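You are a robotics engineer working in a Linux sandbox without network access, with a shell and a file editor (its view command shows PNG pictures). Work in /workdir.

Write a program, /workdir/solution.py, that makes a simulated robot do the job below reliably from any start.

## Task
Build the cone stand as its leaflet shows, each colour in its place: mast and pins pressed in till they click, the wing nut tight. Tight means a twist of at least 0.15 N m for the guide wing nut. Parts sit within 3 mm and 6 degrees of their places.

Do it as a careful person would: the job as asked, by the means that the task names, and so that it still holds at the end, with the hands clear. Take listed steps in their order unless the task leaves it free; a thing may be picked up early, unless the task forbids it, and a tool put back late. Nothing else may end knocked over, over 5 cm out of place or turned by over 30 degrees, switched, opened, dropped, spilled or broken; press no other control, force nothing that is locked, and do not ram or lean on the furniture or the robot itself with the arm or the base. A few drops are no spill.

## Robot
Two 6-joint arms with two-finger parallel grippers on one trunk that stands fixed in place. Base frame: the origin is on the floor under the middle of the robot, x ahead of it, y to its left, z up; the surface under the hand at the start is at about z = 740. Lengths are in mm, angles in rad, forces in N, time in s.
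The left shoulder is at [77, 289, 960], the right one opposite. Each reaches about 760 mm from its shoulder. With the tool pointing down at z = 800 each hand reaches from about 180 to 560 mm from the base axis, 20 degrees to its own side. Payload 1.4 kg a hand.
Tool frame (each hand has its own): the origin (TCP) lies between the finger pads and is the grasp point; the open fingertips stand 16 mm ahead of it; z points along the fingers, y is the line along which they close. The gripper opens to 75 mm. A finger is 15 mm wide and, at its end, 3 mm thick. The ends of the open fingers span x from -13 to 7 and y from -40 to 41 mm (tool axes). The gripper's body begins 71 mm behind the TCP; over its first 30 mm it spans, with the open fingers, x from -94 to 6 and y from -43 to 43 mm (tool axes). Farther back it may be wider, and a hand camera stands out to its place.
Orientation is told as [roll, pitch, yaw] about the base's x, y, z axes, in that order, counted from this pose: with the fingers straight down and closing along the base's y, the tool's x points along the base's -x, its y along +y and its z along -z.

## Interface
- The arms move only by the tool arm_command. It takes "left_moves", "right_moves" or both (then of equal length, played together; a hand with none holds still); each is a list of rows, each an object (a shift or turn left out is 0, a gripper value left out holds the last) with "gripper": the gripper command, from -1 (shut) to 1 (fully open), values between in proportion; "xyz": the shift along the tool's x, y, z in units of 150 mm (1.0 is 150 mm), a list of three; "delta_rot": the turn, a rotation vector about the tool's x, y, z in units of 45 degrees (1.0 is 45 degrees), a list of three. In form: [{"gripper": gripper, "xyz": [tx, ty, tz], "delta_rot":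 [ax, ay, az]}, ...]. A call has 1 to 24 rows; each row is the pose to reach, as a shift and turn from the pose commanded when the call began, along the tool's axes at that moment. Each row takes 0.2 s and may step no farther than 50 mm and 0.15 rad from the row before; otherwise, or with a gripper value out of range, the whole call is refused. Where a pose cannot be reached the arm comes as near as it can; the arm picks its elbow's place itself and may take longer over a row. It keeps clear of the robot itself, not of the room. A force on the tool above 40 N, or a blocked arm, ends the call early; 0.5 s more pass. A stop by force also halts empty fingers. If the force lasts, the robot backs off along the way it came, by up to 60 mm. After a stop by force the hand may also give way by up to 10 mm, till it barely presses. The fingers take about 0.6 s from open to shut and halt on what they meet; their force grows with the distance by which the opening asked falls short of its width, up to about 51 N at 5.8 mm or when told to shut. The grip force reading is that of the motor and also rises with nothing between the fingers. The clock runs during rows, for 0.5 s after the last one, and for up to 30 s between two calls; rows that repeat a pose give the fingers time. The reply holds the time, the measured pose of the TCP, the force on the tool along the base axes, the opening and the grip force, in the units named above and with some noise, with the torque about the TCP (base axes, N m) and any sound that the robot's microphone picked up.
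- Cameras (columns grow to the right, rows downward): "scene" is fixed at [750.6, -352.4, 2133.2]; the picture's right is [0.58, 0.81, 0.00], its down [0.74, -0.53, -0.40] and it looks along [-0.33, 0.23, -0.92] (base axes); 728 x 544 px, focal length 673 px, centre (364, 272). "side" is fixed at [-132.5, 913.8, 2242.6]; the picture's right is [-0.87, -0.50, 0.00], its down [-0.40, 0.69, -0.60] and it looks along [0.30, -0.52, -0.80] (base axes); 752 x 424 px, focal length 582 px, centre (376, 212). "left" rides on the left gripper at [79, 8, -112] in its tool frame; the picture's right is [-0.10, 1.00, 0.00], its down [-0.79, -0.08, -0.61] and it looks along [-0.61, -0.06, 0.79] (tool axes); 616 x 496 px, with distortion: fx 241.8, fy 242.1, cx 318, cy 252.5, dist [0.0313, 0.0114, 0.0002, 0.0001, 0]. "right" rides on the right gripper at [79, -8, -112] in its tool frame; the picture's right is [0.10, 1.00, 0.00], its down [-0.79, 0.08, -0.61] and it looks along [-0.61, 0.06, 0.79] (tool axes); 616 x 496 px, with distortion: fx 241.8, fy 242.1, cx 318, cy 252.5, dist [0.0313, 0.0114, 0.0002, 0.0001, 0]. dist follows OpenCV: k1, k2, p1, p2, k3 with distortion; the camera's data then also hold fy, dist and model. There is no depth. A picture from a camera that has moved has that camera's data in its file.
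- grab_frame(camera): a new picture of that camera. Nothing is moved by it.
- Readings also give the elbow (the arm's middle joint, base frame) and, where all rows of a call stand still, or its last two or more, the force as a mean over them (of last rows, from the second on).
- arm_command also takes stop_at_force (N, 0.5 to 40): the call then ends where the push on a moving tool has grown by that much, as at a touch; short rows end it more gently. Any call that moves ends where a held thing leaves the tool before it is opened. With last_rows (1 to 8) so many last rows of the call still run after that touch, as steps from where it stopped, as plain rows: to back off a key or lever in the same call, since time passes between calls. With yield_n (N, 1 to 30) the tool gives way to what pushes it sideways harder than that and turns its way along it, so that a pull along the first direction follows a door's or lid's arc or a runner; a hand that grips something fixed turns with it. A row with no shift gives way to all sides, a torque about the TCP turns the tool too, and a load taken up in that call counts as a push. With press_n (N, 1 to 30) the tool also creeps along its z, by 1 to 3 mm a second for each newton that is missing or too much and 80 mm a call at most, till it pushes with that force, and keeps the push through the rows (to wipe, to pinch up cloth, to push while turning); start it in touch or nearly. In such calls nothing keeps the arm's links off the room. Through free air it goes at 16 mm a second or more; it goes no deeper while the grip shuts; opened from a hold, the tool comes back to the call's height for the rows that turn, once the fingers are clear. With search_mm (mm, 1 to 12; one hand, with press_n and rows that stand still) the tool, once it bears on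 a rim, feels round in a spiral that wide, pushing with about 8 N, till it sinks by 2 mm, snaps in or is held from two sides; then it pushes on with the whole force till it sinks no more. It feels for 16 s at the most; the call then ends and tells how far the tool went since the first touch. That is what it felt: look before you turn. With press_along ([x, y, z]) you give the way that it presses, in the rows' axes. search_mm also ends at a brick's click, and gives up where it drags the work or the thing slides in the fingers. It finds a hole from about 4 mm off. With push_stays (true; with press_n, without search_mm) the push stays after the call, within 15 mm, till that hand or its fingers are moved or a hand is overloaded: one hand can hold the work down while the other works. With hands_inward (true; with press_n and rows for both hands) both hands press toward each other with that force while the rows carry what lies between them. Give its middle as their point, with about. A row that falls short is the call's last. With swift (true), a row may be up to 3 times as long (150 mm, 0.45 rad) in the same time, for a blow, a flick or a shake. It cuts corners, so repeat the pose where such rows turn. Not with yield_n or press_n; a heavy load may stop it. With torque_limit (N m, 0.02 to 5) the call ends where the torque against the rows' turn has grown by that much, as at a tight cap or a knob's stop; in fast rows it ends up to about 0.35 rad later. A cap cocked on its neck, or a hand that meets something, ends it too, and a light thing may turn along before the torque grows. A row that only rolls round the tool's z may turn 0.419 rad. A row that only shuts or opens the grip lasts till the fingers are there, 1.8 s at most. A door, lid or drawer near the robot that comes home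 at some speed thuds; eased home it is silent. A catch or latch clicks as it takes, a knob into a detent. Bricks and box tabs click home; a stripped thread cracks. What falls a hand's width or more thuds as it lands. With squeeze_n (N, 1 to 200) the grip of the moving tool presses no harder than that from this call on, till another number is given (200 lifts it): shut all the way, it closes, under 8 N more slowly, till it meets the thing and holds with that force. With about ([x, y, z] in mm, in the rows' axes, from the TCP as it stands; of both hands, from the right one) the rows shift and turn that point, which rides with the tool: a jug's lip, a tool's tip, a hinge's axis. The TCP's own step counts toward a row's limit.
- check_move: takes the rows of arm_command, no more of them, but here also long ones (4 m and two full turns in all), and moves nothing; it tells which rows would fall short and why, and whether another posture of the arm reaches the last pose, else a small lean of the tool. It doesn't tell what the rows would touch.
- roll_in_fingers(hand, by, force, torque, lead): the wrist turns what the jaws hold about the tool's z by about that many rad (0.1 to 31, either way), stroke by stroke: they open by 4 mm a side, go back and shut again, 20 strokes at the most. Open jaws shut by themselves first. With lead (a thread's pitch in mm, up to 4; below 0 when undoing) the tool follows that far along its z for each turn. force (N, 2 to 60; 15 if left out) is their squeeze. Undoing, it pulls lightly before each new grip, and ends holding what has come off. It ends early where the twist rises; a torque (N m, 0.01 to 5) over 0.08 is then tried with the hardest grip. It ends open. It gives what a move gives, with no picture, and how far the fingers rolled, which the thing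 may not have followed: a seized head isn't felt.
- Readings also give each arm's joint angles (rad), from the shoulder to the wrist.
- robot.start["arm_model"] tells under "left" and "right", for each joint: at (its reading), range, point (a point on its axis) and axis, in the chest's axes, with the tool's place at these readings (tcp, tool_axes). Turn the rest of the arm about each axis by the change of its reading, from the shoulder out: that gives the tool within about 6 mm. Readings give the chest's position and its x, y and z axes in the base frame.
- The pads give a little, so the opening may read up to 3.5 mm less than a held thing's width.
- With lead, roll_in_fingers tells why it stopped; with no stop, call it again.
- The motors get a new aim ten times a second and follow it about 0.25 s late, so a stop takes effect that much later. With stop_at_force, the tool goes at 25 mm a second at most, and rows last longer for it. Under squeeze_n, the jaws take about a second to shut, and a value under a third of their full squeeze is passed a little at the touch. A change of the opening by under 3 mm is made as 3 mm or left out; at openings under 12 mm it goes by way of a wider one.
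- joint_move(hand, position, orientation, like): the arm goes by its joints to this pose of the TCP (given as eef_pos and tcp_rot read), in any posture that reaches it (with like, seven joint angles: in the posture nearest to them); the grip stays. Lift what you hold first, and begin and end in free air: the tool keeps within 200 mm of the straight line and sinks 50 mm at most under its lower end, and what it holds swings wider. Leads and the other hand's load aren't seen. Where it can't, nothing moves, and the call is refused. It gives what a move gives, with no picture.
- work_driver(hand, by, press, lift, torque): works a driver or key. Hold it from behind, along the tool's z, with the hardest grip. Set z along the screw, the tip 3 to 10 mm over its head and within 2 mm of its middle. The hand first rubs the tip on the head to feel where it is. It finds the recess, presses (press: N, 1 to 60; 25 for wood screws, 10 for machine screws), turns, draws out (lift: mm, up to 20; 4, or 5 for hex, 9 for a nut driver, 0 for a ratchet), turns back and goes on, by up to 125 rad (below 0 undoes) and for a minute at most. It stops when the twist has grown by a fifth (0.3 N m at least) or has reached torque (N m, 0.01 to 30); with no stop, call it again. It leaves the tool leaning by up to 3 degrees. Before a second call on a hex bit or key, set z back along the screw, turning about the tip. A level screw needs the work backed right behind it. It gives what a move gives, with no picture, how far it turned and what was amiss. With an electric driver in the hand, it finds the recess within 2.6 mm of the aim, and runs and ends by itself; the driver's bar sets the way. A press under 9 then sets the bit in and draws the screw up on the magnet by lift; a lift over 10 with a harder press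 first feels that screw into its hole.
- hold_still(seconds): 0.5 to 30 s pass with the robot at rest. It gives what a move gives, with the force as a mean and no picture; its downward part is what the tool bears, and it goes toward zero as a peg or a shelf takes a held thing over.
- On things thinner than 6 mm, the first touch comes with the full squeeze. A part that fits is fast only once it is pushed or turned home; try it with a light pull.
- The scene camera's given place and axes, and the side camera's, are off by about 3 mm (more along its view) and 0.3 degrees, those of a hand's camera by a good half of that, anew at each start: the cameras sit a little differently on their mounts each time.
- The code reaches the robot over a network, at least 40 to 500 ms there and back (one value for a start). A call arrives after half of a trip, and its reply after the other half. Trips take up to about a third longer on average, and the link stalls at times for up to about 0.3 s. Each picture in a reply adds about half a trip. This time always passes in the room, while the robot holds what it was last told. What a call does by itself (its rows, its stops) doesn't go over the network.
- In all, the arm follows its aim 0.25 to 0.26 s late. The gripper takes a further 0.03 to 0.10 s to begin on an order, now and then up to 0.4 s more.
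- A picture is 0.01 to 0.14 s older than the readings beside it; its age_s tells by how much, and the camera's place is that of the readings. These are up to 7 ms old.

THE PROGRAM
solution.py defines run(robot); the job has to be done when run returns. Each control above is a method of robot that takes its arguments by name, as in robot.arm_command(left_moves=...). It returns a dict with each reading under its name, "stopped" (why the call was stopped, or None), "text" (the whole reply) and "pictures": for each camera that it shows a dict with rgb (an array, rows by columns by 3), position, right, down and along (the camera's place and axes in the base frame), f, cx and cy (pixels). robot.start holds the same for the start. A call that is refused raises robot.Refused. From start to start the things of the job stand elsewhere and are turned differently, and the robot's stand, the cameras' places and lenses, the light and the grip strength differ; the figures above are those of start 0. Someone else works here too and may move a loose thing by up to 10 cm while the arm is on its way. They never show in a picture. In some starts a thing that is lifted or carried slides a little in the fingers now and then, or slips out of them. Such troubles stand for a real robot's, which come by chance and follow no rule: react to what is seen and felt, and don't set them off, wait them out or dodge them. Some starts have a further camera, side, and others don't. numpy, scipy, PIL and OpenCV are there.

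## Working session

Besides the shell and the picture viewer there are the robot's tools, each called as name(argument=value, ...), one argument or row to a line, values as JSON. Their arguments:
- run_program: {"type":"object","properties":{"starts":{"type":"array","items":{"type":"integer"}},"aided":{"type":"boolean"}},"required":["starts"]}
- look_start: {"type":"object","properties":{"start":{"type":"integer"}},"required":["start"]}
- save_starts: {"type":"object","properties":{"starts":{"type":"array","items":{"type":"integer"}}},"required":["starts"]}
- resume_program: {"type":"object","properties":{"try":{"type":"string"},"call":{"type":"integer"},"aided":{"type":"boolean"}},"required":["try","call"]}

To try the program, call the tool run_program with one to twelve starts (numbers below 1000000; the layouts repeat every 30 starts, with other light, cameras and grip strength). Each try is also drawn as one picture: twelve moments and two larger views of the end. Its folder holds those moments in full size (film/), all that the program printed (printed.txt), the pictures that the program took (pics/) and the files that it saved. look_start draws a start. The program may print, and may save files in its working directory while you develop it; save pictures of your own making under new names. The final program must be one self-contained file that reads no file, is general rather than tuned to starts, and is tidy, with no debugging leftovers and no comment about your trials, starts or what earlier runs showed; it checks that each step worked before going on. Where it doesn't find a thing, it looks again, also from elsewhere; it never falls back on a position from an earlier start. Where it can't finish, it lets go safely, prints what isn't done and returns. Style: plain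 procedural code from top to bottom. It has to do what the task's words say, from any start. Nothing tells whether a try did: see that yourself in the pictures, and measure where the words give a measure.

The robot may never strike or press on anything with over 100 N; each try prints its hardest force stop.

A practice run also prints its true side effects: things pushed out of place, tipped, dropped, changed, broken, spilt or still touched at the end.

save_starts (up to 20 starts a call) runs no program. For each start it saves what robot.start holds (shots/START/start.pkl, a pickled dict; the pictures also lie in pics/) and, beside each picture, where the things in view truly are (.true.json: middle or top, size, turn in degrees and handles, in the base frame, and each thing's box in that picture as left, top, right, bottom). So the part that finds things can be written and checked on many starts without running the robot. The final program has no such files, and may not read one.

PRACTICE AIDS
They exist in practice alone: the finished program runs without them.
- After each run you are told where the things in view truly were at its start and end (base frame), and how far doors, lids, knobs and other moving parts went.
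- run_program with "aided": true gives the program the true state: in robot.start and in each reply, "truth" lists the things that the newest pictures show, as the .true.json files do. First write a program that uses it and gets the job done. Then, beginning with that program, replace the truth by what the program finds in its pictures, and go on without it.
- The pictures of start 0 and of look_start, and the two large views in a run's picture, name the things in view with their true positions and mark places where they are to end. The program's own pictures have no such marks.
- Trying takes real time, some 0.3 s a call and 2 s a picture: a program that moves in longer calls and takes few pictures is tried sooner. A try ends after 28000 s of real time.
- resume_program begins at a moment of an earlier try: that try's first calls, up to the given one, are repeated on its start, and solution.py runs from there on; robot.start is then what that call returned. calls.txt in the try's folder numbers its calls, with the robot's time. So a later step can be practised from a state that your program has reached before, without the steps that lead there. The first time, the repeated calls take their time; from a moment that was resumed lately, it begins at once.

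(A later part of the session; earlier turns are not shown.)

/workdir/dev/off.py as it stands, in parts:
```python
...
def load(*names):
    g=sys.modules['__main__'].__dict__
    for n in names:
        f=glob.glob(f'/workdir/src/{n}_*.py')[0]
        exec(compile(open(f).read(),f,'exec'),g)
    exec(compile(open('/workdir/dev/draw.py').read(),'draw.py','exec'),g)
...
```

```bash
cd /workdir; sed -n 380,710p src/c_vision.py
```

```text
def edge_match(picture, shape, poses, blur=0):
    """For each pose, up to 1, whether the shape's edges are there."""
    views = inverse(picture.pose) @ poses
    samples, facing = outline(shape, inverse(views)[:, :3, 3], 1 + len(shape.edges) // 160)
    points = apply(views, samples[..., :3])
    pixels = project(picture, points)
    along = project(picture, apply(views, samples[..., :3] + samples[..., 3:])) - pixels
    length = np.linalg.norm(along, axis=-1) + 1e-6
    edge = read_at(grain(picture, blur), pixels)
    agrees = (edge[..., 0] * (along[..., 1] ** 2 - along[..., 0] ** 2) - 2 * edge[..., 1] * along[..., 0] * along[..., 1])
    weight = facing * np.sqrt(length)
    counts = weight * in_sight(picture, points, pixels) * ~read_at(picture.taken, pixels)
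    return np.sum(counts * np.clip(agrees / length ** 2, -0.3, 1), 1) / (weight.sum(1) + 1e-6)


def mark_taken(picture, things):
    """Marks the pixels that these things account for. A deck stays free but for its edges."""
    taken = np.zeros(picture.depth.shape, np.uint8)
    for thing in things:
        view = inverse(picture.pose) @ pose(thing)
        if thing.model.deck:
            samples, facing = outline(thing.model, inverse(view)[:3, 3])
            ends = apply(view, samples[facing, None, :3] + samples[facing, None, 3:] * np.array([[-0.5], [0.5]]))
            cv2.polylines(taken, project(picture, ends[ends[:, 0, Z] > 20]).round().astype(np.int32), False, 1, 2)
        for _, corners in thing.model.solids[bool(thing.model.deck):]:
            points = apply(view, corners + 8 * (thing.kind in ROUGH) * np.sign(corners - corners.mean(0)))
            if points[:, Z].min() > 20:
                hull = cv2.convexHull(project(picture, points).round().astype(np.int32))
                cv2.fillConvexPoly(taken, hull, 1)
                cv2.polylines(taken, [hull], True, 1, 2)
    picture.taken = taken > 0


def blur_for(picture, place, spread):
    """The blur that suits a search with this spread in mm."""
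    pixels = spread * picture.lens.f[0] / np.linalg.norm(place - picture.pose[:3, 3])
    return (0, 1, 2, 4, 8)[np.searchsorted((1.2, 2.5, 5, 10), pixels)]


def match(pictures, shape, poses, spread=0.0):
    scores = 0
    for picture in pictures:
        blur = blur_for(picture, poses[0, :3, 3], spread)
        scores = scores + 0.5 * colour_match(picture, shape, poses, blur // 2) + edge_match(picture, shape, poses, blur)
    return scores / len(pictures)


def climb(score, spread, rounds=6, count=120):
    """The step, drawn ever more narrowly from this spread (a matrix), that scores best."""
    best = np.zeros(len(spread))
    for scale in np.geomspace(1, 0.06, rounds):
        steps = best + scale * world.random.normal(size=(count, spread.shape[1])) @ spread.T
        steps[0] = best
        scores = score(steps, scale)
        order = np.argsort(-scores)
        best = steps[order[:1 if scale < 0.07 else 4]].mean(0)
    return best, scores[order[0]]


def root(cov):
    values, vectors = np.linalg.eigh(cov)
    return vectors * np.sqrt(np.maximum(values, 0))


def nudge(rows, step):
    """Corrects the filter's values, not its doubts, so that these rows make that step."""
    correct(world.cov @ rows.T @ np.linalg.lstsq(rows @ world.cov @ rows.T, step, rcond=1e-12)[0])


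def aim_roughly(picture):
    """Finds the pose of a camera that may be off by many pixels."""
    rows = sway(picture.camera)
    spread = root(rows @ world.cov @ rows.T)
    angle = np.linalg.norm(spread[3:5]) + np.linalg.norm(spread[:2]) / 400
    if angle * picture.lens.f[0] < 5:
        return
    mark_taken(picture, ())
    marks = [(thing, inverse(picture.pose) @ pose(thing)) for thing in known()
             if thing.kind not in ('table', 'pin', 'washer', 'nut') and thing.model.paint]

    def score(steps, scale):
        cameras = picture.pose @ inverse(step_pose(steps))
        return sum(match([picture], thing.model, cameras @ view, 0.6 * scale * angle * np.linalg.norm(view[:3, 3]))
                   for thing, view in marks)

    nudge(rows, climb(score, spread, rounds=7, count=200)[0])
    picture.pose = pose(picture.camera)


def home_in(thing, pictures, sigmas, about=np.eye(4)):
    """Loosens the thing's pose and moves it to where it matches the pictures best. Returns the score."""
    start = pose(thing) @ about
    for picture in pictures:
        mark_taken(picture, ())
    reach = np.linalg.norm(sigmas[:3]) + 0.5 * np.linalg.norm(sigmas[3:]) * thing.model.radius

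    def score(steps, scale):
        return (match(pictures, thing.model, start @ step_pose(steps) @ inverse(about), 0.4 * reach * scale)
                - 0.004 * np.sum(np.square(steps / sigmas), 1))

    step, best = climb(score, np.diag(sigmas), rounds=8)
    thing.local = thing.local @ about @ step_pose(step) @ inverse(about)
    loosen(thing, 0.6 * sigmas, about)
    return best


def edge_peaks(picture, pixels, normals, reach):
    """Offsets and strengths of the three clearest edges along each normal."""
    steps = np.arange(-2 * reach - 4, 2 * reach + 5) * 0.5
    profile = 0
    for aside in (-1, 0, 1):
        at = (pixels[:, None] + steps[:, None] * normals[:, None] + aside * normals[:, None, ::-1] * (-1, 1)).astype(np.float32)
        profile = profile + cv2.remap(picture.rgb, at[..., 0], at[..., 1], cv2.INTER_CUBIC, borderMode=cv2.BORDER_REPLICATE) / 3
    taps = np.arange(-3, 4) * 0.5
    kernel = taps * np.exp(-taps ** 2 / 0.845)
    slope = np.linalg.norm(cv2.filter2D(profile, -1, (kernel / (kernel @ taps))[None].astype(np.float32)), axis=2)[:, 3:-3]
    before, here, after = slope[:, :-2], slope[:, 1:-1], slope[:, 2:]
    peaks = np.where((here > before) & (here >= after), here, 0)
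    offsets = steps[4:-4] + 0.25 * (before - after) / np.minimum(before - 2 * here + after, -1e-6)
    order = np.argsort(-peaks, 1)[:, :3]
    return np.take_along_axis(offsets, order, 1), np.take_along_axis(peaks, order, 1)


def trace(sight):
    """Pixels, normals and weights of a sight's samples, and how they move with the thing's pose."""
    view = sight.view @ step_pose(sight.step)
    points = sight.samples[:, :3]
    seen = apply(view, points)
    pixels = project(sight.picture, seen)
    along = project(sight.picture, apply(view, points + sight.samples[:, 3:])) - pixels
    normals = unit(along[:, ::-1] * (1, -1))
    moves = np.stack([np.sum((project(sight.picture, seen + 0.01 * axis) - pixels) * normals, 1) / 0.01
                      for axis in view[:3, :3].T], 1)
    sight.pixels, sight.normals, sight.weights = pixels, normals, np.minimum(np.linalg.norm(along, axis=1) / 2, 1)
    sight.moves = np.hstack([moves, np.cross(points, moves)])


def sights_of(picture, things):
    """The edges that the picture should show, thing by thing."""
    eye = picture.pose[:3, 3]
    marks = [(thing, pose(thing), sway(thing), np.eye(4)) for thing in things]
    arm = world.arms.get(picture.name)
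    if arm and not arm.load and arm.opening > 20:
        marks += [(tip, pose(arm.tool), sway(arm.tool), tip.local) for tip in arm.fingers]
    sights = []
    for thing, T, rows, inner in marks:
        view = inverse(picture.pose) @ T
        samples, facing = outline(thing.model, inverse(view @ inner)[:3, 3])
        samples = np.hstack([apply(inner, samples[:, :3]), samples[:, 3:] @ inner[:3, :3].T])
        if thing.kind != 'finger':
            seen = apply(view, samples[:, :3])
            facing &= in_sight(picture, seen, project(picture, seen)) & (abs(apply(T, samples[:, :3])[:, Z] - TABLE + 14) > 15.3)
        if facing.sum() >= 8:
            sights.append(Record(picture=picture, thing=thing, view=view, samples=samples[facing], step=np.zeros(6),
                                 rows=rows - carry_over(view) @ sway(picture.camera), points=apply(T, samples[facing, :3])))
    if not sights:
        return []
    points = np.vstack([sight.points for sight in sights])
    covered = np.any([hidden_by(thing, eye, points, 0.4) for thing in known()], 0)
    for sight, lost in zip(sights, np.split(covered, np.cumsum([len(sight.points) for sight in sights]))):
        sight.samples = sight.samples[~lost]
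    return [sight for sight in sights if len(sight.samples) >= 8]


def sight_floor(sight):
    """The doubt that stays however many samples agree, since light and blur shift whole edges."""
    centre = sight.samples[:, :3].mean(0)
    ray = centre - inverse(sight.view)[:3, 3]
    distance = np.linalg.norm(ray)
    spread = sight.pixels - sight.pixels.mean(0)
    size, width = np.sqrt(np.mean(spread ** 2)) + 1, np.mean(abs(np.sum(spread * sight.normals, 1))) + 1
    axes = shift(*centre)
    axes[:3, :3] = np.linalg.svd(ray[None])[2][::-1].T
    axes[:3, X] *= np.linalg.det(axes[:3, :3])
    across = distance / sight.picture.lens.f[0]
    floor = carry_over(inverse(axes)) * 0.2 * np.array([across, across, distance / width, 2 / size, 2 / size, 0.7 / size])
    return floor @ floor.T


def fit(pictures, things=None):
    """Fits the filter to pictures of one moment. Returns for each thing how well and how much it was seen."""
    things = known() if things is None else things
    sights = [sight for picture in pictures for sight in sights_of(picture, [t for t in things if t.kind not in ROUGH])]
    if not sights:
        return {}
    rows = np.vstack([sight.rows for sight in sights])
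    prior = rows @ world.cov @ rows.T
    for i, sight in enumerate(sights):
        sight.block = slice(6 * i, 6 * i + 6)
        trace(sight)
        prior[sight.block, sight.block] += sight_floor(sight)
        sight.spread = np.sqrt(np.sum(sight.moves @ prior[sight.block, sight.block] * sight.moves, 1)).clip(0.5, 5)
        sight.trusted = True
    scales = [scale for scale in (1, 0.6, 0.35, 0.2) if scale * max(sight.spread.max() for sight in sights) > 0.8] + [0, 0]
    for last, scale in enumerate(scales, 1 - len(scales)):
        for sight in sights:
            trace(sight)
            sight.kernel = np.maximum(scale * sight.spread, 0.55)[:, None]
            offsets, strengths = edge_peaks(sight.picture, sight.pixels, sight.normals, int(2 * sight.kernel.max() + 1.5))
            sight.offsets = offsets + (sight.moves @ sight.step)[:, None]
            sight.merits = np.clip((strengths - 3) / 10, 0, 1) * strengths / np.maximum(strengths[:, :1], 1e-6)
        for _ in range(3):
            certainty, pull = np.zeros(prior.shape), np.zeros(len(prior))
            for sight in sights:
                odds = sight.merits * np.exp(-0.5 * ((sight.offsets - (sight.moves @ sight.step)[:, None]) / sight.kernel) ** 2)
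                odds /= odds.sum(1, keepdims=True) + 0.1
                sight.quality = odds.sum(1) @ sight.weights / (sight.weights.sum() + 1e-6)
                sight.trusted &= last < 0 or sight.quality > 0.33
                weights = sight.trusted * 0.3 * sight.weights / sight.kernel[:, 0] ** 2
                certainty[sight.block, sight.block] = sight.moves.T @ (sight.moves * (weights * odds.sum(1))[:, None])
                pull[sight.block] = sight.moves.T @ (weights * np.sum(odds * sight.offsets, 1))
            system = np.eye(len(prior)) + certainty @ prior
            lever = np.linalg.solve(system, pull)
            for sight in sights:
                sight.step = prior[sight.block] @ lever
    gain = world.cov @ rows.T
    correct(gain @ lever)
    world.cov -= gain @ np.linalg.solve(system, certainty) @ gain.T
    world.cov = (world.cov + world.cov.T) / 2
    verdicts = {}
    for picture in pictures:
        picture.pose, picture.sights = pose(picture.camera), [sight for sight in sights if sight.picture is picture]
    for sight in sights:
        good, amount = verdicts.get(sight.thing, (0, 0))
        verdicts[sight.thing] = (good + sight.quality * sight.weights.sum(), amount + sight.weights.sum())
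    return {thing: (good / (amount + 1e-6), amount) for thing, (good, amount) in verdicts.items()}


ROUGH = ('table', 'leaflet', 'neighbours', 'trunk')


# ---------------------------------------------------------------- searching

def floor_under(points, without=None):
    """The height of the table, or of the deck that lies on it, under these points."""
    height = np.full(points.shape[:-1], TABLE)
    for thing in known():
        if thing.model.deck and thing is not without:
            half_x, half_y, top = thing.model.deck
            local = apply(inverse(pose(thing)), points)
            height = np.where((abs(local[..., X]) < half_x) & (abs(local[..., Y]) < half_y), TABLE + top, height)
    return height


def laid_down(thing, poses):
    """The poses, raised or lowered till the thing touches what is under it."""
    skin = apply(poses, thing.model.skin)
    floor = TABLE if thing.model.deck or thing.kind in ROUGH else floor_under(skin, thing)
    return shift(z=np.max(floor - skin[..., Z], -1) - 30 * (thing.kind == 'table')) @ poses


def on_table(points):
    local = apply(inverse(pose(known('table')[0])), points)
    return (abs(local[..., X] - 415) < 407) & (abs(local[..., Y] + 450) < 442)


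def search(thing, pictures, centre, radius, rests=None, yaws=None, seeds=6):
    """Looks for the thing lying about. Returns guesses (score, pose, doubts), the best one first."""
    shape = thing.model
    centred = shift(*-shape.middle)
    pitch = float(np.clip(shape.radius / 9, 3, 12)) if thing.kind not in ('mast', 'guide', 'rack', 'pin') else 5.0
    x, y = np.meshgrid(*[np.arange(-r, r + 1, pitch) for r in np.broadcast_to(radius, 2)])
    places = np.c_[x.ravel(), y.ravel(), 0 * x.ravel()] + (*centre[:2], 0)
    fixture = shape.deck or thing.kind in ROUGH
    places = places if fixture else places[on_table(places)]
    places[:, Z] = TABLE if fixture else floor_under(places, thing)
    for picture in pictures:
        mark_taken(picture, [other for other in known() if other is not thing and other.kind not in ('table', 'neighbours')
                             and not (other.kind == 'rack' and thing.kind in ('mast', 'guide'))])
    found = []
    for rest in (shape.rests if rests is None else rests) if len(places) else ():
        period = 2 * np.pi / (1 if abs(rest[Z, Z]) < 0.999 else shape.repeats or 1e9)
        turns = np.arange(0, period, np.clip(1.3 * pitch / shape.radius, 3 * DEG, 20 * DEG)) if yaws is None else yaws
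        lying = shift(z=-apply(rest @ centred, shape.skin)[:, Z].min() - 30 * (thing.kind == 'table')) @ rest @ centred
        height = (lying @ np.r_[shape.middle, 1])[Z]
        fits = 0
        for picture in pictures:
            points = apply(inverse(picture.pose), places + (0, 0, height))
            pixels = project(picture, points)
            size = int(np.clip(0.3 * shape.radius * picture.lens.f[0] / np.abs(points[:, Z]).mean(), 2, 12))
            hints = cv2.dilate(likeness(picture, next(iter(shape.paint)), 1) * ~picture.taken, np.ones((size, size)))
            fits = fits + read_at(hints, pixels) * in_sight(picture, points, pixels)
        likely = places if fixture else places[fits > 0.4 * fits.max()]
        likely = likely[world.random.permutation(len(likely))[:6000]]
        for yaw in turns if len(likely) else ():
            poses = shift(*likely.T) @ turn(Z, yaw) @ lying
            scores = sum(colour_match(picture, shape, poses, blur_for(picture, likely[0], pitch / 2), 24) for picture in pictures)
            poses = poses[np.argsort(-scores)[:30 + 1500 // len(turns)]]
            scores = match(pictures, shape, poses, pitch / 2)
            found += [(scores[i], poses[i], rest, height) for i in np.argsort(-scores)[:3 + 40 // len(turns)]]
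    chosen = []
    for _, T, rest, height in sorted(found, key=lambda entry: -entry[0]):
        if len(chosen) < seeds and all(mismatch(shape, T, other) > 0.35 * min(shape.radius, 60) for other, _, _ in chosen):
            chosen.append((T, rest, height))
    return sorted((settle_guess(thing, pictures, *guess, pitch) for guess in chosen), key=lambda entry: -entry[0])


def mismatch(shape, A, B):
    """How far apart two poses of a shape are."""
    return np.linalg.norm(apply(A, shape.skin[::5]) - apply(B, shape.skin[::5]), axis=1).mean()


def settle_guess(thing, pictures, T, rest, height, pitch):
    """Refines a guess. A thing may lean where it lies at the edge of a deck."""
    shape = thing.model
    middle = shift(*apply(T, shape.middle[None])[0])
    around = floor_under(apply(T, shape.skin[None] + 4 * round_about(4)[:, None]), thing)
    leans = (np.ptp(around) > 0 and thing.kind != 'mast' or thing.kind == 'nut') and not shape.deck and thing.kind not in ROUGH
    spread = doubt((0.7 * pitch, 0.7 * pitch, 0), (10 * leans, 10 * leans, np.clip(50 * pitch / shape.radius, 2, 12)))

    def poses(steps):
        return laid_down(thing, middle @ step_pose(steps) @ inverse(middle) @ T)

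    def score(steps, scale):
        tried = poses(steps)
        centres = apply(tried, shape.middle[None])[:, 0]
        propped = np.maximum(centres[:, Z] - height - floor_under(centres, thing), 0) * leans
        unusual = 0.1 * (rest is not shape.rests[0] and thing.kind != 'nut')
        return match(pictures, shape, tried, 0.7 * pitch * scale) - unusual - 0.005 * propped - 0.08 * np.hypot(steps[:, 3], steps[:, 4])

    step, best = climb(score, np.diag(spread), rounds=12 if leans else 6)
    tilted = np.hypot(step[3], step[4]) > 5 * DEG or thing.kind == 'nut'
    step[3:5] *= tilted
    T = poses(step[None])[0]
    lean = 6 if tilted else 3 if leans else 0.15
    sigmas = doubt((2, 2, 0.1 + lean / 4), (lean, lean, np.clip(150 / shape.radius, 1, 6)))
    return best, T, np.concatenate([np.sqrt(T[:3, :3].T ** 2 @ half ** 2) for half in (sigmas[:3], sigmas[3:])])
```

```bash
cd /workdir; cat src/d_motion.py src/e_survey.py src/f_grasp.py
```

```text
# ---------------------------------------------------------------- room to move

def gaps_to(thing, centres, radii):
    """The gap between a thing and each ball."""
    shape = thing.model
    local = apply(inverse(pose(thing)), centres)
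    gaps = np.linalg.norm(local - shape.middle, axis=-1) - shape.radius
    near = gaps - radii < 40
    gaps[near] = np.maximum.reduceat(local[near] @ shape.planes[:, :3].T - shape.planes[:, 3], shape.firsts, 1).min(1)
    return gaps - radii


def hand_gaps(arm, tools, opening, skip=(), other=True):
    """The room round the hand and arm at each of these reachable tool poses. Fingers need less of it than the rest."""
    balls = hand_balls(arm.hand, opening)
    balls[2 * len(FINGER_BALLS):, 3] += 4
    centres, radii = arm_balls(links(arm.hand, solve_joints(arm.hand, tools @ inverse(arm.tool.local))))
    centres, radii = np.concatenate([apply(tools, balls[:, :3]), centres], 1), np.r_[balls[:, 3], radii + 6]
    return ball_gaps(arm, centres, radii, skip, other)


def ball_gaps(arm, centres, radii, skip=(), other=True):
    gaps = np.full(len(centres), 40.0)
    low, high = centres.min((0, 1)) - 100, centres.max((0, 1)) + 100
    for thing in known():
        middle = apply(pose(thing), thing.model.middle[None])[0]
        if thing not in skip and np.linalg.norm(np.clip(middle, low, high) - middle) < thing.model.radius:
            gaps = np.minimum(gaps, gaps_to(thing, centres, radii).min(1))
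    if other:
        others, sizes = robot_balls(world.arms[OTHER[arm.hand]])
        for centre, size in zip(others, sizes):
            if (centre > low).all() and (centre < high).all():
                gaps = np.minimum(gaps, (np.linalg.norm(centres - centre, axis=2) - radii).min(1) - size - 8)
    return gaps


def path_gaps(arm, joints):
    """The room round the arm and what it holds at each of these true joint angles."""
    tools = links(arm.hand, joints)[6] @ arm.tool.local
    load = arm.load
    gaps = hand_gaps(arm, tools, arm.opening, (load,))
    if load:
        gaps = np.minimum(gaps, ball_gaps(arm, apply(tools @ load.local, load.model.skin), 0.0, (load,)))
    return gaps


def reach_room(arm, tools):
    return joint_room(joints_for(arm, tools))


def between(arm, a, b, step, turn_step):
    """Joint angles from a to b, so many that the tool and wrist step no farther than given."""
    tools = links(arm.hand, np.linspace(a, b, 13))[6]
    steps = pose_step(inverse(tools[:-1]) @ tools[1:])
    count = 12 * max(np.linalg.norm(steps[:, :3], axis=1).max() / step, np.linalg.norm(steps[:, 3:], axis=1).max() / turn_step)
    return np.linspace(a, b, int(max(count, abs(b - a).max() / turn_step)) + 2)[1:]


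def route(arm, goal, margin=18.0):
    """Corners, as true joint angles, of a free way to the goal. Close to its ends less room will do."""
    start = true_joints(arm, arm.q)
    ends = np.array([start, goal])
    end_tools, end_gaps = links(arm.hand, ends)[6], path_gaps(arm, ends)

    def free(a, b):
        joints = between(arm, a, b, 14, 0.07)
        apart = inverse(end_tools)[:, None] @ links(arm.hand, joints)[6]
        distances = np.linalg.norm(apart[..., :3, 3], axis=-1) + 40 * np.linalg.norm(apart[..., :3, :3] - np.eye(3), axis=(2, 3))
        return (path_gaps(arm, joints) > np.minimum(margin, (end_gaps[:, None] - 2 + 0.15 * distances).min(0))).all()

    def exits(end, tool):
        count = 60
        rises = world.random.uniform((-150, -60, 0), (40, 60, 220), (count, 3)) * np.linspace(0.25, 1.2, count)[:, None]
        rises[:4] = (0, 0, 40), (0, 0, 90), (-30, 0, 150), -80 * tool[:3, Z]
        pitches = world.random.uniform(0, 0.6, count) * (np.arange(count) >= 4)
        joints = solve_joints(arm.hand, shift(*rises.T) @ tool @ turn(Y, -pitches))
        joints = np.vstack([joints[joint_room(joints) > 0.03], np.r_[end[0], PARKED[1:]]])
        return (via for via in joints if free(end, via))

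    if free(start, goal):
        return [goal]
    firsts, lasts = [start], [goal]
    leaving, arriving = exits(start, end_tools[0]), exits(goal, end_tools[1])
    for _ in range(14):
        for found, rest, source in ((firsts, lasts, leaving), (lasts, firsts, arriving)):
            via = next(source, None)
            if via is None:
                continue
            found.append(via)
            for other in rest:
                if free(via, other):
                    first, last = (via, other) if found is firsts else (other, via)
                    return [first] * (first is not start) + [last] * (last is not goal) + [goal]
    return None


# ---------------------------------------------------------------- moving

FRICTION = np.array([0.28, 0.6, 0.35, 0.37, 0.38, 0.35]) * DEG
PARKED = np.array([-1.4, -0.5, 1.75, 1.0, np.pi / 2, 0.0])


def rows_for(arm, commands, opening=None):
    steps = pose_step(inverse(links(arm.hand, arm.q + arm.lead)[6]) @ links(arm.hand, commands)[6])
    rows = [{'xyz': (step[:3] / 150).tolist(), 'delta_rot': (step[3:] / (np.pi / 4)).tolist()} for step in steps]
    if opening is not None:
        rows[0]['gripper'] = float(np.clip(opening / 37.5 - 1, -1, 1))
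    return rows


def command(arm, commands, opening=None, **options):
    """One call. The lead is how far the command lies beyond the readings."""
    try:
        reply = note(world.robot.arm_command(**{arm.hand + '_moves': rows_for(arm, commands, opening)}, **options))
    except world.robot.Refused as refusal:
        raise Trouble(f'a move of the {arm.hand} arm was refused ({refusal})')
    arm.lead = np.zeros(6) if reply['stopped'] or 'press_n' in options else commands[-1] - arm.q
    return reply


def play(arm, joints, opening=None, **options):
    """Leads the arm through true joint angles, a row each, making up for friction and play. Ends at a stop."""
    for part in np.array_split(joints, 1 + (len(joints) - 1) // 20):
        before, arm.lead = true_joints(arm, arm.q), np.clip(arm.lead, -FRICTION, FRICTION)
        readings = 2 * part - true_joints(arm, part)
        readings += part - true_joints(arm, readings)
        lead, slack, commands = arm.lead, arm.slack, []
        for wanted, reading in zip(part, readings):
            lead = np.clip(lead + 4 * (wanted - before), -FRICTION, FRICTION)
            slack = np.clip(slack + (wanted - before) / (0.1 * DEG), -1, 1)
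            commands.append(reading + lead + arm.errors[2] * (slack - arm.slack))
            before = wanted
        reply = command(arm, np.array(commands), opening, **options)
        if reply['stopped']:
            break
    return reply


def travel(arm, goal, opening=None):
    """Goes through free air to true joint angles."""
    for _ in range(3):
        corners = route(arm, goal)
        if corners is None:
            raise Trouble(f'no free way for the {arm.hand} arm')
        legs = [between(arm, a, b, 36, 0.11) for a, b in zip([true_joints(arm, arm.q)] + corners, corners)]
        if not play(arm, np.vstack([np.vstack([leg, leg[-1]]) for leg in legs]), opening)['stopped']:
            return
    raise Trouble(f'the {arm.hand} arm is held up')


def joints_at(arm, T):
    return solve_joints(arm.hand, T @ inverse(arm.tool.local))


def glide(arm, T, step=10.0, **options):
    """Moves the tool straight to T."""
    here = pose(arm.tool)
    way = pose_step(inverse(here) @ T)
    count = int(max(np.linalg.norm(way[:3]) / step, np.linalg.norm(way[3:]) / (0.006 * step))) + 1
    joints = joints_at(arm, blend(here, T, np.arange(1, count + 1) / count))
    if joint_room(joints).min() < -0.04:
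        raise Trouble(f'the {arm.hand} arm cannot reach')
    return play(arm, np.vstack([joints, joints[-1]]), **options)


def park(arm):
    if abs(arm.q - PARKED).max() > 0.2:
        travel(arm, PARKED)


# ---------------------------------------------------------------- looking

def sight_lines_free(eyes, points, skip=()):
    """For each eye, the share of the points that no thing hides."""
    starts, ends = np.repeat(eyes, len(points), 0), np.tile(points, (len(eyes), 1))
    hidden = np.any([hidden_by(thing, starts, ends, 0.5) for thing in known() if thing not in skip], 0)
    return 1 - hidden.reshape(len(eyes), -1).mean(1)


def view_poses(arm, point, distances, pitches):
    """Tool poses from which the hand's camera has the point in the clear part of its picture."""
    yaws, pitches, distances, rises = (a.ravel() for a in np.meshgrid(np.arange(0, 360, 15) * DEG, np.array(pitches) * DEG,
                                                                    distances, (0.25, 0.6)))
    seen = apply(world.cameras[arm.hand].local, unit(np.c_[0 * rises, -rises, 1 + 0 * rises]) * distances[:, None])
    tools = tool_pose(point, yaws, pitches) @ shift(*-seen.T)
    return tools[reach_room(arm, tools) > 0.08]


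def look_at(arm, point, distance=200.0, unlike=()):
    """Takes a picture of the place from a free spot, if it can from another direction than the given ones."""
    tools = view_poses(arm, point, distance * np.array([1, 1.25, 1.6]), (-15, 0, 15, 30, 45, 60))
    if not len(tools):
        return None
    eyes = (tools @ world.cameras[arm.hand].local)[:, :3, 3]
    sights = unit(eyes - point)
    joints = joints_at(arm, tools)
    costs = (np.linalg.norm(eyes - point, axis=1) / distance + 1.5 * (1 - sights[:, Z])
             + 0.15 * abs(joints - arm.q).max(1) - 2 * sight_lines_free(eyes, point + 12 * round_about(4) + (0, 0, 25)))
    for direction in unlike:
        costs += 8 * np.maximum(sights @ direction - 0.85, 0)
    order = np.argsort(costs)[:150]
    for i in order[path_gaps(arm, joints[order]) > 25][:4]:
        if route(arm, joints[i]):
            travel(arm, joints[i])
            picture, = photograph(arm.hand)
            aim_roughly(picture)
            picture.direction = sights[i]
            return picture
    return None


# ---------------------------------------------------------------- finding everything

FAN = np.arange(-12, 13, 3) * DEG
ENOUGH = {'table': -1, 'leaflet': -1, 'rack': 0.25, 'nut': 0.15, 'dish': 0.6, 'white': 0.55, 'base': 0.65}
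LOOSE = ('holder',) * 3 + ('dish',) * 3 + CONE_COLOURS + ('collar', 'nut')


def middle_of(thing):
    return apply(pose(thing), thing.model.middle[None])[0]


def find(thing, pictures, centre, radius, **options):
    """Searches for the thing and, if it is seen well enough, takes its pose into the filter."""
    guesses = search(thing, pictures, np.array(centre, float), radius, **options)
    if not guesses or guesses[0][0] < ENOUGH.get(thing.kind, 0.5):
        return False
    put_seen(thing, *guesses[0][1:], pictures[-1].camera)
    fit(pictures[-1:], [thing])
    return True


def find_missing(pictures):
    """Searches the pictures for everything whose place is not known."""
    middle = pose(world.base)[:3, 3]
    for thing in world.things:
        if thing.local is None and thing.kind in ('board', 'rack'):
            find(thing, pictures, middle + ((-60, -290, 0) if thing.kind == 'board' else (-160, 0, 0)), 100, yaws=FAN)
            if thing.local is not None and thing.kind == 'board':
                stock_board(thing)
        elif thing.local is None and thing.kind in LOOSE + ('mast', 'guide'):
            find(thing, pictures, middle + (60, -20, 0), (330, 480), rests=None if thing.kind == 'nut' else thing.model.rests[:1])


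def stock_board(board):
    """Pins, pads and washer have their places on the board."""
    for kind, x, spread, z in (('pin', 135, 68, 22), ('pad', -30, 72, 17), ('washer', -110, 0, 17)):
        for y in {-spread, 0, spread}:
            thing = add_thing(kind)
            put(thing, shift(x, y, z), doubt((1.2, 1.2, 0.5), 0.7), board)
            attach(thing, None)


def first_look(pictures):
    """Finds what a picture from above shows."""
    world.base = add_thing('base')
    if not find(world.base, pictures, (500, 0), (170, 230), yaws=FAN):
        raise Trouble('the base is not to be seen')
    middle = pose(world.base)[:3, 3]
    table = add_thing('table')
    find(table, pictures, middle + (165, -215, 0), 48, yaws=[0.0])
    add_thing('neighbours', np.eye(4), parent=table)
    find(add_thing('leaflet'), pictures, middle + (250, 0, 0), (70, 90), yaws=FAN)
    for kind in ('board', 'rack', 'mast', 'guide') + LOOSE:
        add_thing(kind)
    find_missing(pictures)


def review(pictures):
    """Fits the pictures, and searches for things that they should show but do not. Returns what was seen."""
    verdicts = fit(pictures)
    for thing, (quality, amount) in list(verdicts.items()):
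        if quality < 0.4 and amount > 15 and thing.kind != 'finger' and thing.parent is None:
            if find(thing, pictures, middle_of(thing), 110):
                verdicts.update(fit(pictures, [thing]))
    return {thing for thing, (quality, amount) in verdicts.items() if quality > 0.5 and amount > 8}


def survey():
    """Folds the arms away, finds the things from above and lets each hand's camera learn its arm's errors."""
    for arm in world.arms.values():
        start = true_joints(arm, arm.q)
        folded = np.r_[start[0], PARKED[1:]]
        play(arm, np.vstack([between(arm, start, folded, 36, 0.11), between(arm, folded, PARKED, 36, 0.11)]))
    first_look(photograph('scene'))
    middle = pose(world.base)[:3, 3]
    for hand, arm in world.arms.items():
        directions = []
        for offset, distance in (((-20, 130, 0), 360), ((-120, 200, 0), 300), ((90, 260, 0), 280), ((0, 0, 0), 260)):
            picture = look_at(arm, middle + np.array(offset) * (1, SIDE[hand], 1), distance, directions)
            if picture:
                directions.append(picture.direction)
                review([picture])
                find_missing([picture])
        park(arm)


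# ---------------------------------------------------------------- ways to hold the parts

def grips(points, pitches, ahead, width, spare, yaws=(0,), best=20, cost=0.0):
    """Grips on points of the part that lie so far ahead of the TCP. Rows of (tool pose, width, opening, cost)."""
    return [(tool_pose(point, yaw * DEG, pitch * DEG) @ shift(-0.1 * ahead, 0, -ahead), width, width + 2 * spare,
             cost + abs(pitch - best) / 100 + 0.03 * i)
            for i, point in enumerate(points) for yaw in yaws for pitch in pitches]


def spins(count):
    return turn(Z, np.arange(count) * 2 * np.pi / count)


def handling(holds, alike, squeeze, lift, entry, picks=None, seats=None):
    """Alike are the turns that leave the part the same; picks and seats, if given, the ones that will do there.
    Lift frees the part from its peg, and entry is how far it slides into its place."""
    poses, widths, openings, costs = map(np.array, zip(*holds))
    return Record(poses=poses, widths=widths, openings=openings, costs=costs, alike=alike, squeeze=squeeze, lift=lift,
                  entry=entry, picks=alike if picks is None else picks, seats=alike if seats is None else seats)


STEEP = range(-30, 66, 5)
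ANY = range(-175, 181, 5)
FLIPPED = shift(z=14) @ UPSIDE_DOWN
SPOOL = handling(grips([(0, 0, 92)], range(-30, 76, 5), 2, 47, 12), spins(24), 20, 15, 65)
HANDLING = {
    'mast': handling(grips([(0, 0, z) for z in (95, 135, 80, 150, 115)], range(55, 96, 5), 7, 10, 9, best=70), spins(4), 200, 25, 35,
                     picks=np.vstack([spins(4) @ turn(Z, roll * DEG) for roll in (0, -8, 8, -16, 16)])),
    'collar': handling(grips([(0, 0, 9)], ANY, 10, 26, 8, best=45), np.vstack([spins(4), FLIPPED @ spins(4)]), 20, 15, 15),
    'pin': handling(grips([(0, 0, 42), (0, 0, 60)], range(-30, 91, 5), 3, 5.8, 10), spins(24), 200, 25, 12),
    'dish': handling(grips([(0, 0, 12.5)], STEEP, 11, 17.4, 9), spins(24), 30, 15, 58),
    'pad': handling(grips([(0, 0, 5.5)], STEEP, 12, 55.4, 6), spins(24), 8, 15, 55),
    'holder': handling(grips([(0, 0, 40)], range(-30, 121, 5), 5, 36, 10), spins(24), 25, 15, 42),
    'gold': SPOOL, 'blue': SPOOL, 'white': SPOOL,
    'guide': handling(grips([(0, 0, 8)], STEEP, 9, 20, 8, yaws=(0, 180)), spins(1), 200, 25, 22),
    'washer': handling(grips([(0, 0, 2)], STEEP, 11, 18, 7), spins(24), 15, 15, 8),
    'nut': handling(grips([(0, 0, 11)], ANY, 11, 34.7, 7, best=60), spins(2), 30, 15, 5, seats=spins(24)),
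}
REACH_IN = 40.0
LET_GO = 8.0


def holds_at(thing, T, turns, rises, openings):
    """For each hand and grip, the cost and the tool pose of holding the thing at T, turned in the best of these ways."""
    kept = thing.local, thing.parent
    thing.local, thing.parent = T, None
    tools = (T @ turns[:, None] @ HANDLING[thing.kind].poses).reshape(-1, 4, 4)
    way = np.stack([tools @ shift(z=-back) for back in (0, REACH_IN / 2, REACH_IN)] + [shift(z=z) @ tools for z in rises])
    openings, slopes = np.tile(openings, len(turns)), abs(tools[:, Z, Y])
    holds = {}
    for hand, arm in world.arms.items():
        room = reach_room(arm, way).min(0)
        gaps = np.where((room > 0.02) & (slopes < 0.55), 40.0, -1.0)
        for i, poses in enumerate(way):
            for opening in np.unique(openings):
                left = (gaps > 0) & (openings == opening)
                if left.any():
                    gaps[left] = np.minimum(gaps[left], hand_gaps(arm, poses[left], opening, (thing,) * (i > 2), other=False))
        costs = 0.04 / (abs(room) + 0.03) + 1.5 / (abs(gaps) + 2) + 0.2 * abs(joints_at(arm, tools)[:, 5]) + 2 * slopes
        costs = np.where(gaps > 0, costs, np.inf).reshape(len(turns), -1)
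        best = costs.argmin(0)
        holds[hand] = Record(costs=costs.min(0), turns=turns[best])
    thing.local, thing.parent = kept
    return holds


def best_hold(thing, here, there):
    """The cheapest hand and grip that will do at both places, or None."""
    choices = [(here[hand].costs + there[hand].costs + HANDLING[thing.kind].costs, hand) for hand in SIDE]
    costs, hand = min(choices, key=lambda choice: choice[0].min())
    i = costs.argmin()
    if np.isfinite(costs[i]):
        return Record(cost=costs[i], arm=world.arms[hand], grip=i, pick=here[hand].turns[i], place=there[hand].turns[i])
    return None


def resting_places(thing):
    """Free places on the table between the arms where the thing could be put down, the handiest first."""
    shape = thing.model
    x, y = np.meshgrid(np.arange(250, 620, 20), np.arange(-400, 401, 20))
    spots = np.c_[x.ravel(), y.ravel(), np.full(x.size, TABLE + 6)]
    spots = spots[on_table(spots - (shape.radius, 0, 0))]
    room = np.min([gaps_to(other, spots[None], 0.0)[0] for other in known() if other.kind != 'table' and other is not thing], 0)
    handy = np.minimum(room - min(shape.radius, 45), 45) - 0.15 * np.linalg.norm(spots[:, :2] - (400, 0), axis=1)
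    chosen = []
    for spot in spots[np.argsort(-handy)]:
        if len(chosen) < 8 and all(np.linalg.norm(spot - other) > 70 for other in chosen):
            chosen.append(spot)
    yaws = np.arange(0, 360, 45 if shape.repeats else 360) * DEG
    for spot in chosen:
        for rest in shape.rests[:2] if thing.kind in ('nut', 'collar') else shape.rests[:1]:
            for yaw in yaws[:len(yaws) // (shape.repeats or 1) if rest is UPRIGHT else None]:
                T = laid_down(thing, shift(*spot) @ turn(Z, yaw) @ rest @ shift(*-shape.middle))
                skin = apply(T, shape.skin)
                if ball_gaps(None, skin[None], 0.0, (thing, *known('table')), other=False)[0] > 12 and on_table(skin).all():
                    yield T


def plan_carry(thing, seat):
    """How to take the thing to its seat or, if no grip does that, to a place from which one does."""
    how = HANDLING[thing.kind]
    here = holds_at(thing, pose(thing), how.picks, (how.lift,), how.openings)
    there = holds_at(thing, seat, how.seats, (how.entry / 2, how.entry + 12), how.widths + LET_GO)
    direct = best_hold(thing, here, there)
    if direct:
        return direct, seat
    stops, plans = [], []
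    for T in resting_places(thing):
        holds = holds_at(thing, T, how.alike, (20,), how.openings)
        stops.append((T, holds, best_hold(thing, here, holds), best_hold(thing, holds, there)))
        if stops[-1][2] and stops[-1][3]:
            plans.append((stops[-1][2].cost + stops[-1][3].cost, stops[-1][2], T))
            if len(plans) > 3:
                break
    if not plans:
        plans = [(first.cost + last.cost, first, T) for T, holds, first, _ in stops if first
                 for _, others, _, last in stops if last and best_hold(thing, holds, others)]
    if not plans:
        print([(h,k,np.isfinite(x[h].costs).nonzero()[0]) for k,x in (('here',here),('there',there)) for h in SIDE],len(stops))
        raise Trouble(f'no way to take the {thing.kind} to its place')
    return min(plans, key=lambda plan: plan[0])[1:]
```

```bash
cd /workdir/dev; ls; cat off.py draw.py mock.py s8.py all30.sh p1.py; cat build.sh 2>/dev/null
```

```text
all30.sh
ba.py
c1.py
c2.py
c3.pkl
c3.py
c4.py
c5.py
c6.py
c7.py
c8.py
c9.py
cam.py
cam0.pkl
cam15.pkl
cam3.pkl
draw.py
e1.py
e2.py
e3.py
k0.py
k1.py
kin.py
lib0.py
lib1.py
m1.png
m2.png
m3.png
mock.py
models0.py
mont.py
o0.txt
o15.txt
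o3.txt
off.py
p1.py
plot.py
s1.py
s2.py
s3.py
s4.py
s5.py
s6.py
s7.py
s8.py
t1.py
tab.py
tab2.py
truth.py
v13.pkl
v21.pkl
vis.py
"""offline helpers: exec the program's sources, draw outlines"""
import sys,time,pickle,glob,json,os
import numpy as np
def load(*names):
    g=sys.modules['__main__'].__dict__
    for n in names:
        f=glob.glob(f'/workdir/src/{n}_*.py')[0]
        exec(compile(open(f).read(),f,'exec'),g)
    exec(compile(open('/workdir/dev/draw.py').read(),'draw.py','exec'),g)
class Still:
    Refused=Exception
    def __init__(s,start): s.start=start
def drawn(picture,scale=2,things=None,crop=None,labels=True):
    im=np.clip(picture.rgb[...,::-1],0,255).astype(np.uint8)
    im=cv2.resize(im,None,fx=scale,fy=scale,interpolation=cv2.INTER_CUBIC)
    picture.pose_now=picture.pose
    for sight in sights_of(picture,known() if things is None else things):
        px=project(picture,apply(sight.view,sight.samples[:,:3]))
        px=(px+0.5)*scale-0.5
        for p in px: cv2.circle(im,(int(p[0]*16),int(p[1]*16)),8 if scale<3 else 12,(0,255,255) if sight.thing.kind!='finger' else (255,0,255),-1,cv2.LINE_AA,4)
        if labels: cv2.putText(im,sight.thing.kind,(int(px[:,0].mean()),int(px[:,1].min())-3),0,0.4,(0,255,0),1)
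    for t in known('table','leaflet'):
        v=inverse(picture.pose)@pose(t); p=apply(v,t.model.edges[:,:3]); p=p[p[:,2]>30]
        for p in (project(picture,p)+0.5)*scale-0.5: cv2.circle(im,(int(p[0]),int(p[1])),1,(255,255,0),-1)
    return im
def rpy(T): return np.round(Rotation.from_matrix(T[:3,:3]).as_euler('xyz')/DEG,1)
def show(T): return f'{np.round(T[:3,3],1)} {rpy(T)}'
def sig(frame,rel=None):
    rows=sway(frame)
    if rel is not None: rows=rows-carry_over(inverse(pose(rel))@pose(frame))@sway(rel)
    s=np.sqrt(np.maximum(np.diag(rows@world.cov@rows.T),0)); return np.round(np.r_[s[:3],s[3:]/DEG],2)
"""world from the truth lists, for planning tests"""
import truth
def mock_world(s):
    st=truth.start(s); set_up(Still(st)); th=truth.things(s); rng=np.random.default_rng(s)
    def P(t,yaw=None,z=None): return shift(t['centre'][0],t['centre'][1],t['foot_top_z'][0] if z is None else z)@turn(Z,(t['yaw'] if yaw is None else yaw)*DEG)
    b=truth.one(s,'stand base'); B=P(b,b['yaw']+90)@shift(-30); world.base=add_thing('base',B)
    tab=add_thing('table',shift(B[0,3]-252,B[1,3]+max(420,max(t['centre'][1] for t in th)-B[1,3]+45),740)); add_thing('neighbours',np.eye(4),parent=tab)
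    add_thing('leaflet',shift(B[0,3]+145,B[1,3],742))
    w=truth.one(s,'brass washer'); board=add_thing('board',P(w,w['yaw']+180,740)@shift(110)); stock_board(board)
    g=truth.one(s,'thread guide'); G=P(g,g['yaw']+90,752)@shift(36)
    R=P(g,(g['yaw']+180)%180-90,740)@shift(36-73)
    add_thing('rack',R); add_thing('guide',G); add_thing('mast',R@shift(-46,116,17)@turn(X,np.pi/2))
    cols=list(CONE_COLOURS); rng.shuffle(cols)
    for t in th:
        k={'cone dish':'dish','cone holder':'holder','mast collar':'collar'}.get(t['name']) or (cols.pop() if t['name']=='topstitch cone' else None)
        if k: add_thing(k,P(t))
    nut=add_thing('nut')
    while nut.local is None:
        T=laid_down(nut,shift(*(B[:3,3]+(rng.uniform(-220,200),rng.uniform(-430,-170),0)))@turn(Z,rng.uniform(0,7))@LYING)
        if ball_gaps(None,apply(T,nut.model.skin)[None],0.,known('table','board'),False)[0]>20: nut.local=T
    for a in world.arms.values(): a.q=PARKED.copy()
from off import *
load('a','b','c','d','e','f'); exec(open('mock.py').read())
def desc(p,t,T):
    G=HANDLING[t.kind].poses[p.grip]
    f=lambda T:'%d/%d'%(np.degrees(np.arccos(-T[2,2]))*np.sign(-T[2,0]+1e-9),np.degrees(np.arctan2(-T[0,1],T[1,1])))
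    return p.arm.hand[0]+'%.1f'%p.cost+('('+f(pose(t)@p.pick@G)+'>'+f(T@p.place@G)+')' if os.environ.get('V') else '')
for s in map(int,sys.argv[1:]):
    mock_world(s); B=pose(world.base); out=[]; t0=time.time()
    M=B@shift(75,0,10)
    steps=[('mast',M),('collar',M@shift(z=STUD_TOP-14))]+[(k,B@shift(0,y,z)) for k,z in(('pin',20),('dish',28),('pad',35),('holder',44)) for y in PIN_PLACES]+[(k,B@shift(0,y,38)) for k,y in zip(CONE_COLOURS,PIN_PLACES)]+[('guide',M@shift(z=215)),('washer',M@shift(z=227)),('nut',M@shift(z=234)@turn(Z,0))]
    for k,seat in steps:
        t=min([t for t in known(k) if not t.built],key=lambda t:np.linalg.norm(pose(t)[:3,3]-seat[:3,3])); txt=''
        try:
            for leg in range(4):
                p,T=plan_carry(t,seat); txt+=desc(p,t,T); t.local=T
                if T is seat: break
        except Trouble as e: txt+='FAIL'
        t.local=seat if k!='collar' else B@shift(75,0,45); t.built=True; out.append(k[:3]+':'+txt)
    print(s,'%.0fs'%(time.time()-t0),' '.join(o for o in out if os.environ.get('V') or len(o)>8 or 'F' in o or float(o[-3:])>2.2),flush=True)
(OMP_NUM_THREADS=1 python3 $1 $(seq 0 14) > /tmp/a.txt 2>&1 &  OMP_NUM_THREADS=1 python3 $1 $(seq 15 29) > /tmp/b.txt 2>&1; wait); cat /tmp/a.txt /tmp/b.txt > /tmp/ab.txt


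def run(robot):
    import pickle
    set_up(robot)
    log=[];last=[0]
    n0=globals()['note']
    def n1(r): last[0]={k:v for k,v in r.items() if k!='pictures'}; return n0(r)
    globals()['note']=n1
    def snap(name):
        g=robot.grab_frame(camera=name); log.append((name,g['pictures'][name],last[0],g.get('truth')))
    for arm in world.arms.values():
        a=true_joints(arm,arm.q); b=np.r_[a[0],PARKED[1:]]
        r=play(arm,np.vstack([between(arm,a,b,36,.11),between(arm,b,PARKED,36,.11),PARKED]))
        r['stopped'] and print(r['stopped'])
    snap('scene')
    for h,arm in world.arms.items():
        s=SIDE[h]
        for p,yaw,pitch in (((330,230*s,1080),-10*s,35),((380,120*s,1000),-35*s,15),((330,250*s,960),0,-5),((450,200*s,990),20*s,20)):
            if h=='right': p=(p[0],p[1]-80,p[2])
            q=joints_at(arm,tool_pose(p,yaw*DEG,pitch*DEG))
            if joint_room(q)<.02: print('no',p); continue
            r=play(arm,np.vstack([between(arm,true_joints(arm,arm.q),q,36,.11),q]))
            r['stopped'] and print(r['stopped'])
            snap(h)
        a=true_joints(arm,arm.q); b=np.r_[a[0],PARKED[1:]]
        if h=='left': play(arm,np.vstack([between(arm,a,b,36,.11),between(arm,b,PARKED,36,.11),PARKED]))
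    pickle.dump((robot.start,log),open('log.pkl','wb'))
```

View /workdir/start0/pics/000_scene.png

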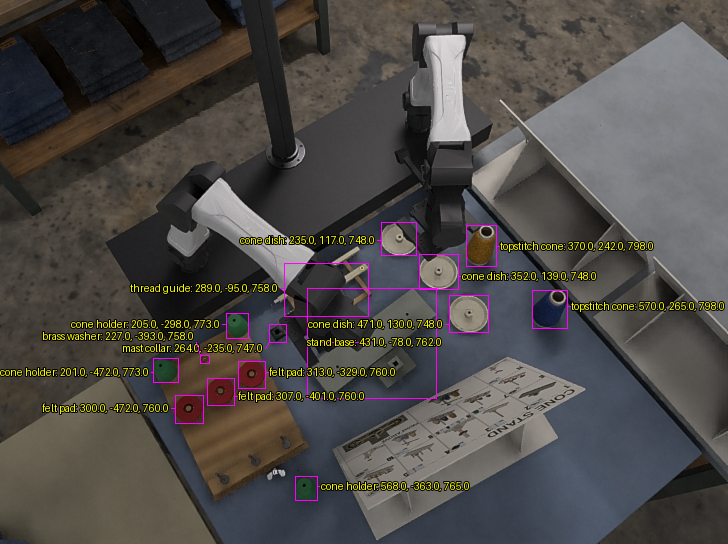

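```bash
cd /workdir; ls runs/012_start11 runs/012_start11/pics; head -20 runs/012_start11/calls.txt | cut -c1-200; cat runs/012_start11/pics/*001*.json | head -50; df -h /workdir | tail -1; python3 - <<'E'
import pickle
s,log=pickle.load(open('runs/012_start11/log.pkl','rb'))
print({k:(v if k!='pictures' else list(v)) for k,v in log[0][2].items()})
print(log[0][1].keys())
E
```

```text
runs/012_start11:
calls.txt
film
film.png
log.pkl
pics
printed.txt
solution.py

runs/012_start11/pics:
000_left.json
000_left.png
000_right.json
000_right.png
000_scene.json
000_scene.png
000_side.json
000_side.png
007_scene.json
007_scene.png
009_left.json
009_left.png
012_left.json
012_left.png
014_left.json
014_left.png
017_left.json
017_left.png
022_right.json
022_right.png
025_right.json
025_right.png
027_right.json
027_right.png
030_right.json
030_right.png
1 3.2 s arm_command
2 6.4 s arm_command
3 9.4 s arm_command
4 12.2 s arm_command
5 12.5 s grab_frame
6 16.8 s arm_command
7 17.1 s grab_frame
8 19.4 s arm_command
9 19.7 s grab_frame
10 22.2 s arm_command
11 22.5 s grab_frame
12 24.8 s arm_command
13 25.1 s grab_frame
14 28.6 s arm_command
15 31.8 s arm_command
16 35.8 s arm_command
17 36.1 s grab_frame
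18 38.4 s arm_command
19 38.7 s grab_frame
20 41.2 s arm_command
/dev/vda        252G  2.5G   79G   4% /
{'stopped': None, 'text': "t: 12.2\nleft_eef_pos: [105.8, 566.1, 1146.0]\nleft_tcp_rot: [-0.019, -0.913, 1.422]\nleft_ft_force: [1.1, -0.6, 1.5]\nleft_moment: [-0.01, 0.0, 0.02]\nleft_width: 75.0\nleft_finger_force: 0.1\nleft_joint angles: [-1.405, -0.497, 0.0, 1.74, 0.986, 1.566, 0.01]\nleft_elbow: [42.0, 195.0, 1192.2]\nright_eef_pos: [104.6, -567.0, 1150.0]\nright_tcp_rot: [-0.009, -0.918, -1.4]\nright_ft_force: [1.8, 0.2, 0.2]\nright_moment: [-0.04, 0.03, 0.0]\nright_width: 75.0\nright_finger_force: 0.0\nright_joint angles: [-1.4, -0.492, 0.0, 1.723, 0.991, 1.58, 0.0]\nright_elbow: [42.0, -196.9, 1192.9]\nright joints allow a turn about the tool's z of: [2.094, -2.094]\nchest position: [0.1, 0.2, 960.0]\nchest axes: [[1.0, 0.0, 0.0], [0.0, 1.0, 0.0], [0.0, 0.0, 1.0]]", 't': 12.2, 'left_eef_pos': [105.8, 566.1, 1146.0], 'left_tcp_rot': [-0.019, -0.913, 1.422], 'left_ft_force': [1.1, -0.6, 1.5], 'left_moment': [-0.01, 0.0, 0.02], 'left_width': 75.0, 'left_finger_force': 0.1, 'left_joint angles': [-1.405, -0.497, 0.0, 1.74, 0.986, 1.566, 0.01], 'left_elbow': [42.0, 195.0, 1192.2], 'right_eef_pos': [104.6, -567.0, 1150.0], 'right_tcp_rot': [-0.009, -0.918, -1.4], 'right_ft_force': [1.8, 0.2, 0.2], 'right_moment': [-0.04, 0.03, 0.0], 'right_width': 75.0, 'right_finger_force': 0.0, 'right_joint angles': [-1.4, -0.492, 0.0, 1.723, 0.991, 1.58, 0.0], 'right_elbow': [42.0, -196.9, 1192.9], "right joints allow a turn about the tool's z of": [2.094, -2.094], 'chest position': [0.1, 0.2, 960.0], 'chest axes': [[1.0, 0.0, 0.0], [0.0, 1.0, 0.0], [0.0, 0.0, 1.0]], 'truth': [{'name': 'stand base', 'centre': [426.0, 81.0, 762.0], 'size': [290.0, 140.0, 45.0], 'yaw': -90.0, 'tilt':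 0, 'foot_top_z': [740.0, 785.0]}, {'name': 'cone dish', 'centre': [235.0, 289.0, 748.0], 'size': [86.0, 86.0, 16.0], 'yaw': 118.0, 'tilt': 0, 'foot_top_z': [740.0, 756.0]}, {'name': 'felt pad', 'centre': [315.0, -113.0, 760.0], 'size': [56.0, 53.0, 6.0], 'yaw': 180.0, 'tilt': 0, 'foot_top_z': [757.0, 763.0]}, {'name': 'cone holder', 'centre': [239.0, -241.0, 773.0], 'size': [44.0, 44.0, 50.0], 'yaw': -17.0, 'tilt': 0, 'foot_top_z': [748.0, 798.0]}, {'name': 'topstitch cone', 'centre': [352.0, 449.0, 798.0], 'size': [62.0, 59.0, 115.0], 'yaw': -1.0, 'tilt': 0, 'foot_top_z': [740.0, 855.0]}, {'name': 'cone dish', 'centre': [353.0, 349.0, 748.0], 'size': [86.0, 86.0, 16.0], 'yaw': -177.0, 'tilt': 0, 'foot_top_z': [740.0, 756.0]}, {'name': 'felt pad', 'centre': [315.0, -185.0, 760.0], 'size': [56.0, 53.0, 6.0], 'yaw': 180.0, 'tilt': 0, 'foot_top_z': [757.0, 763.0]}, {'name': 'cone holder', 'centre': [593.0, -233.0, 765.0], 'size': [44.0, 44.0, 50.0], 'yaw': 154.0, 'tilt': 0, 'foot_top_z': [740.0, 790.0]}, {'name': 'topstitch cone', 'centre': [497.0, 460.0, 798.0], 'size': [62.0, 59.0, 115.0], 'yaw': 94.0, 'tilt': 0, 'foot_top_z': [740.0, 855.0]}, {'name': 'cone dish', 'centre': [470.0, 338.0, 748.0], 'size': [86.0, 86.0, 16.0], 'yaw': -175.0, 'tilt': 0, 'foot_top_z': [740.0, 756.0]}, {'name': 'felt pad', 'centre': [315.0, -257.0, 760.0], 'size': [56.0, 53.0, 6.0], 'yaw': 180.0, 'tilt': 0, 'foot_top_z': [757.0, 763.0]}, {'name': 'cone holder', 'centre': [561.0, -156.0, 765.0], 'size': [44.0, 44.0, 50.0], 'yaw': 25.0, 'tilt': 0, 'foot_top_z': [740.0, 790.0]}, {'name': 'topstitch cone', 'centre': [222.0, 461.0, 798.0], 'size': [62.0, 59.0, 115.0], 'yaw': -59.0, 'tilt': 0, 'foot_top_z': [740.0, 855.0]}, {'name': 'mast collar', 'centre': [211.0, -139.0, 755.0], 'size': [26.0, 26.0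, 14.0], 'yaw': -67.0, 'tilt': 0, 'foot_top_z': [748.0, 762.0]}, {'name': 'thread guide', 'centre': [289.0, 64.0, 758.0], 'size': [216.0, 92.0, 12.0], 'yaw': -92.0, 'tilt': 0, 'foot_top_z': [752.0, 764.0]}, {'name': 'brass washer', 'centre': [235.0, -185.0, 758.0], 'size': [18.0, 18.0, 2.0], 'yaw': 180.0, 'tilt': 0, 'foot_top_z': [757.0, 759.0]}]}
dict_keys(['position', 'right', 'down', 'along', 'f', 'cx', 'cy', 'age_s', 'rgb'])cat: 'runs/012_start11/pics/*001*.json': No such file or directory
```

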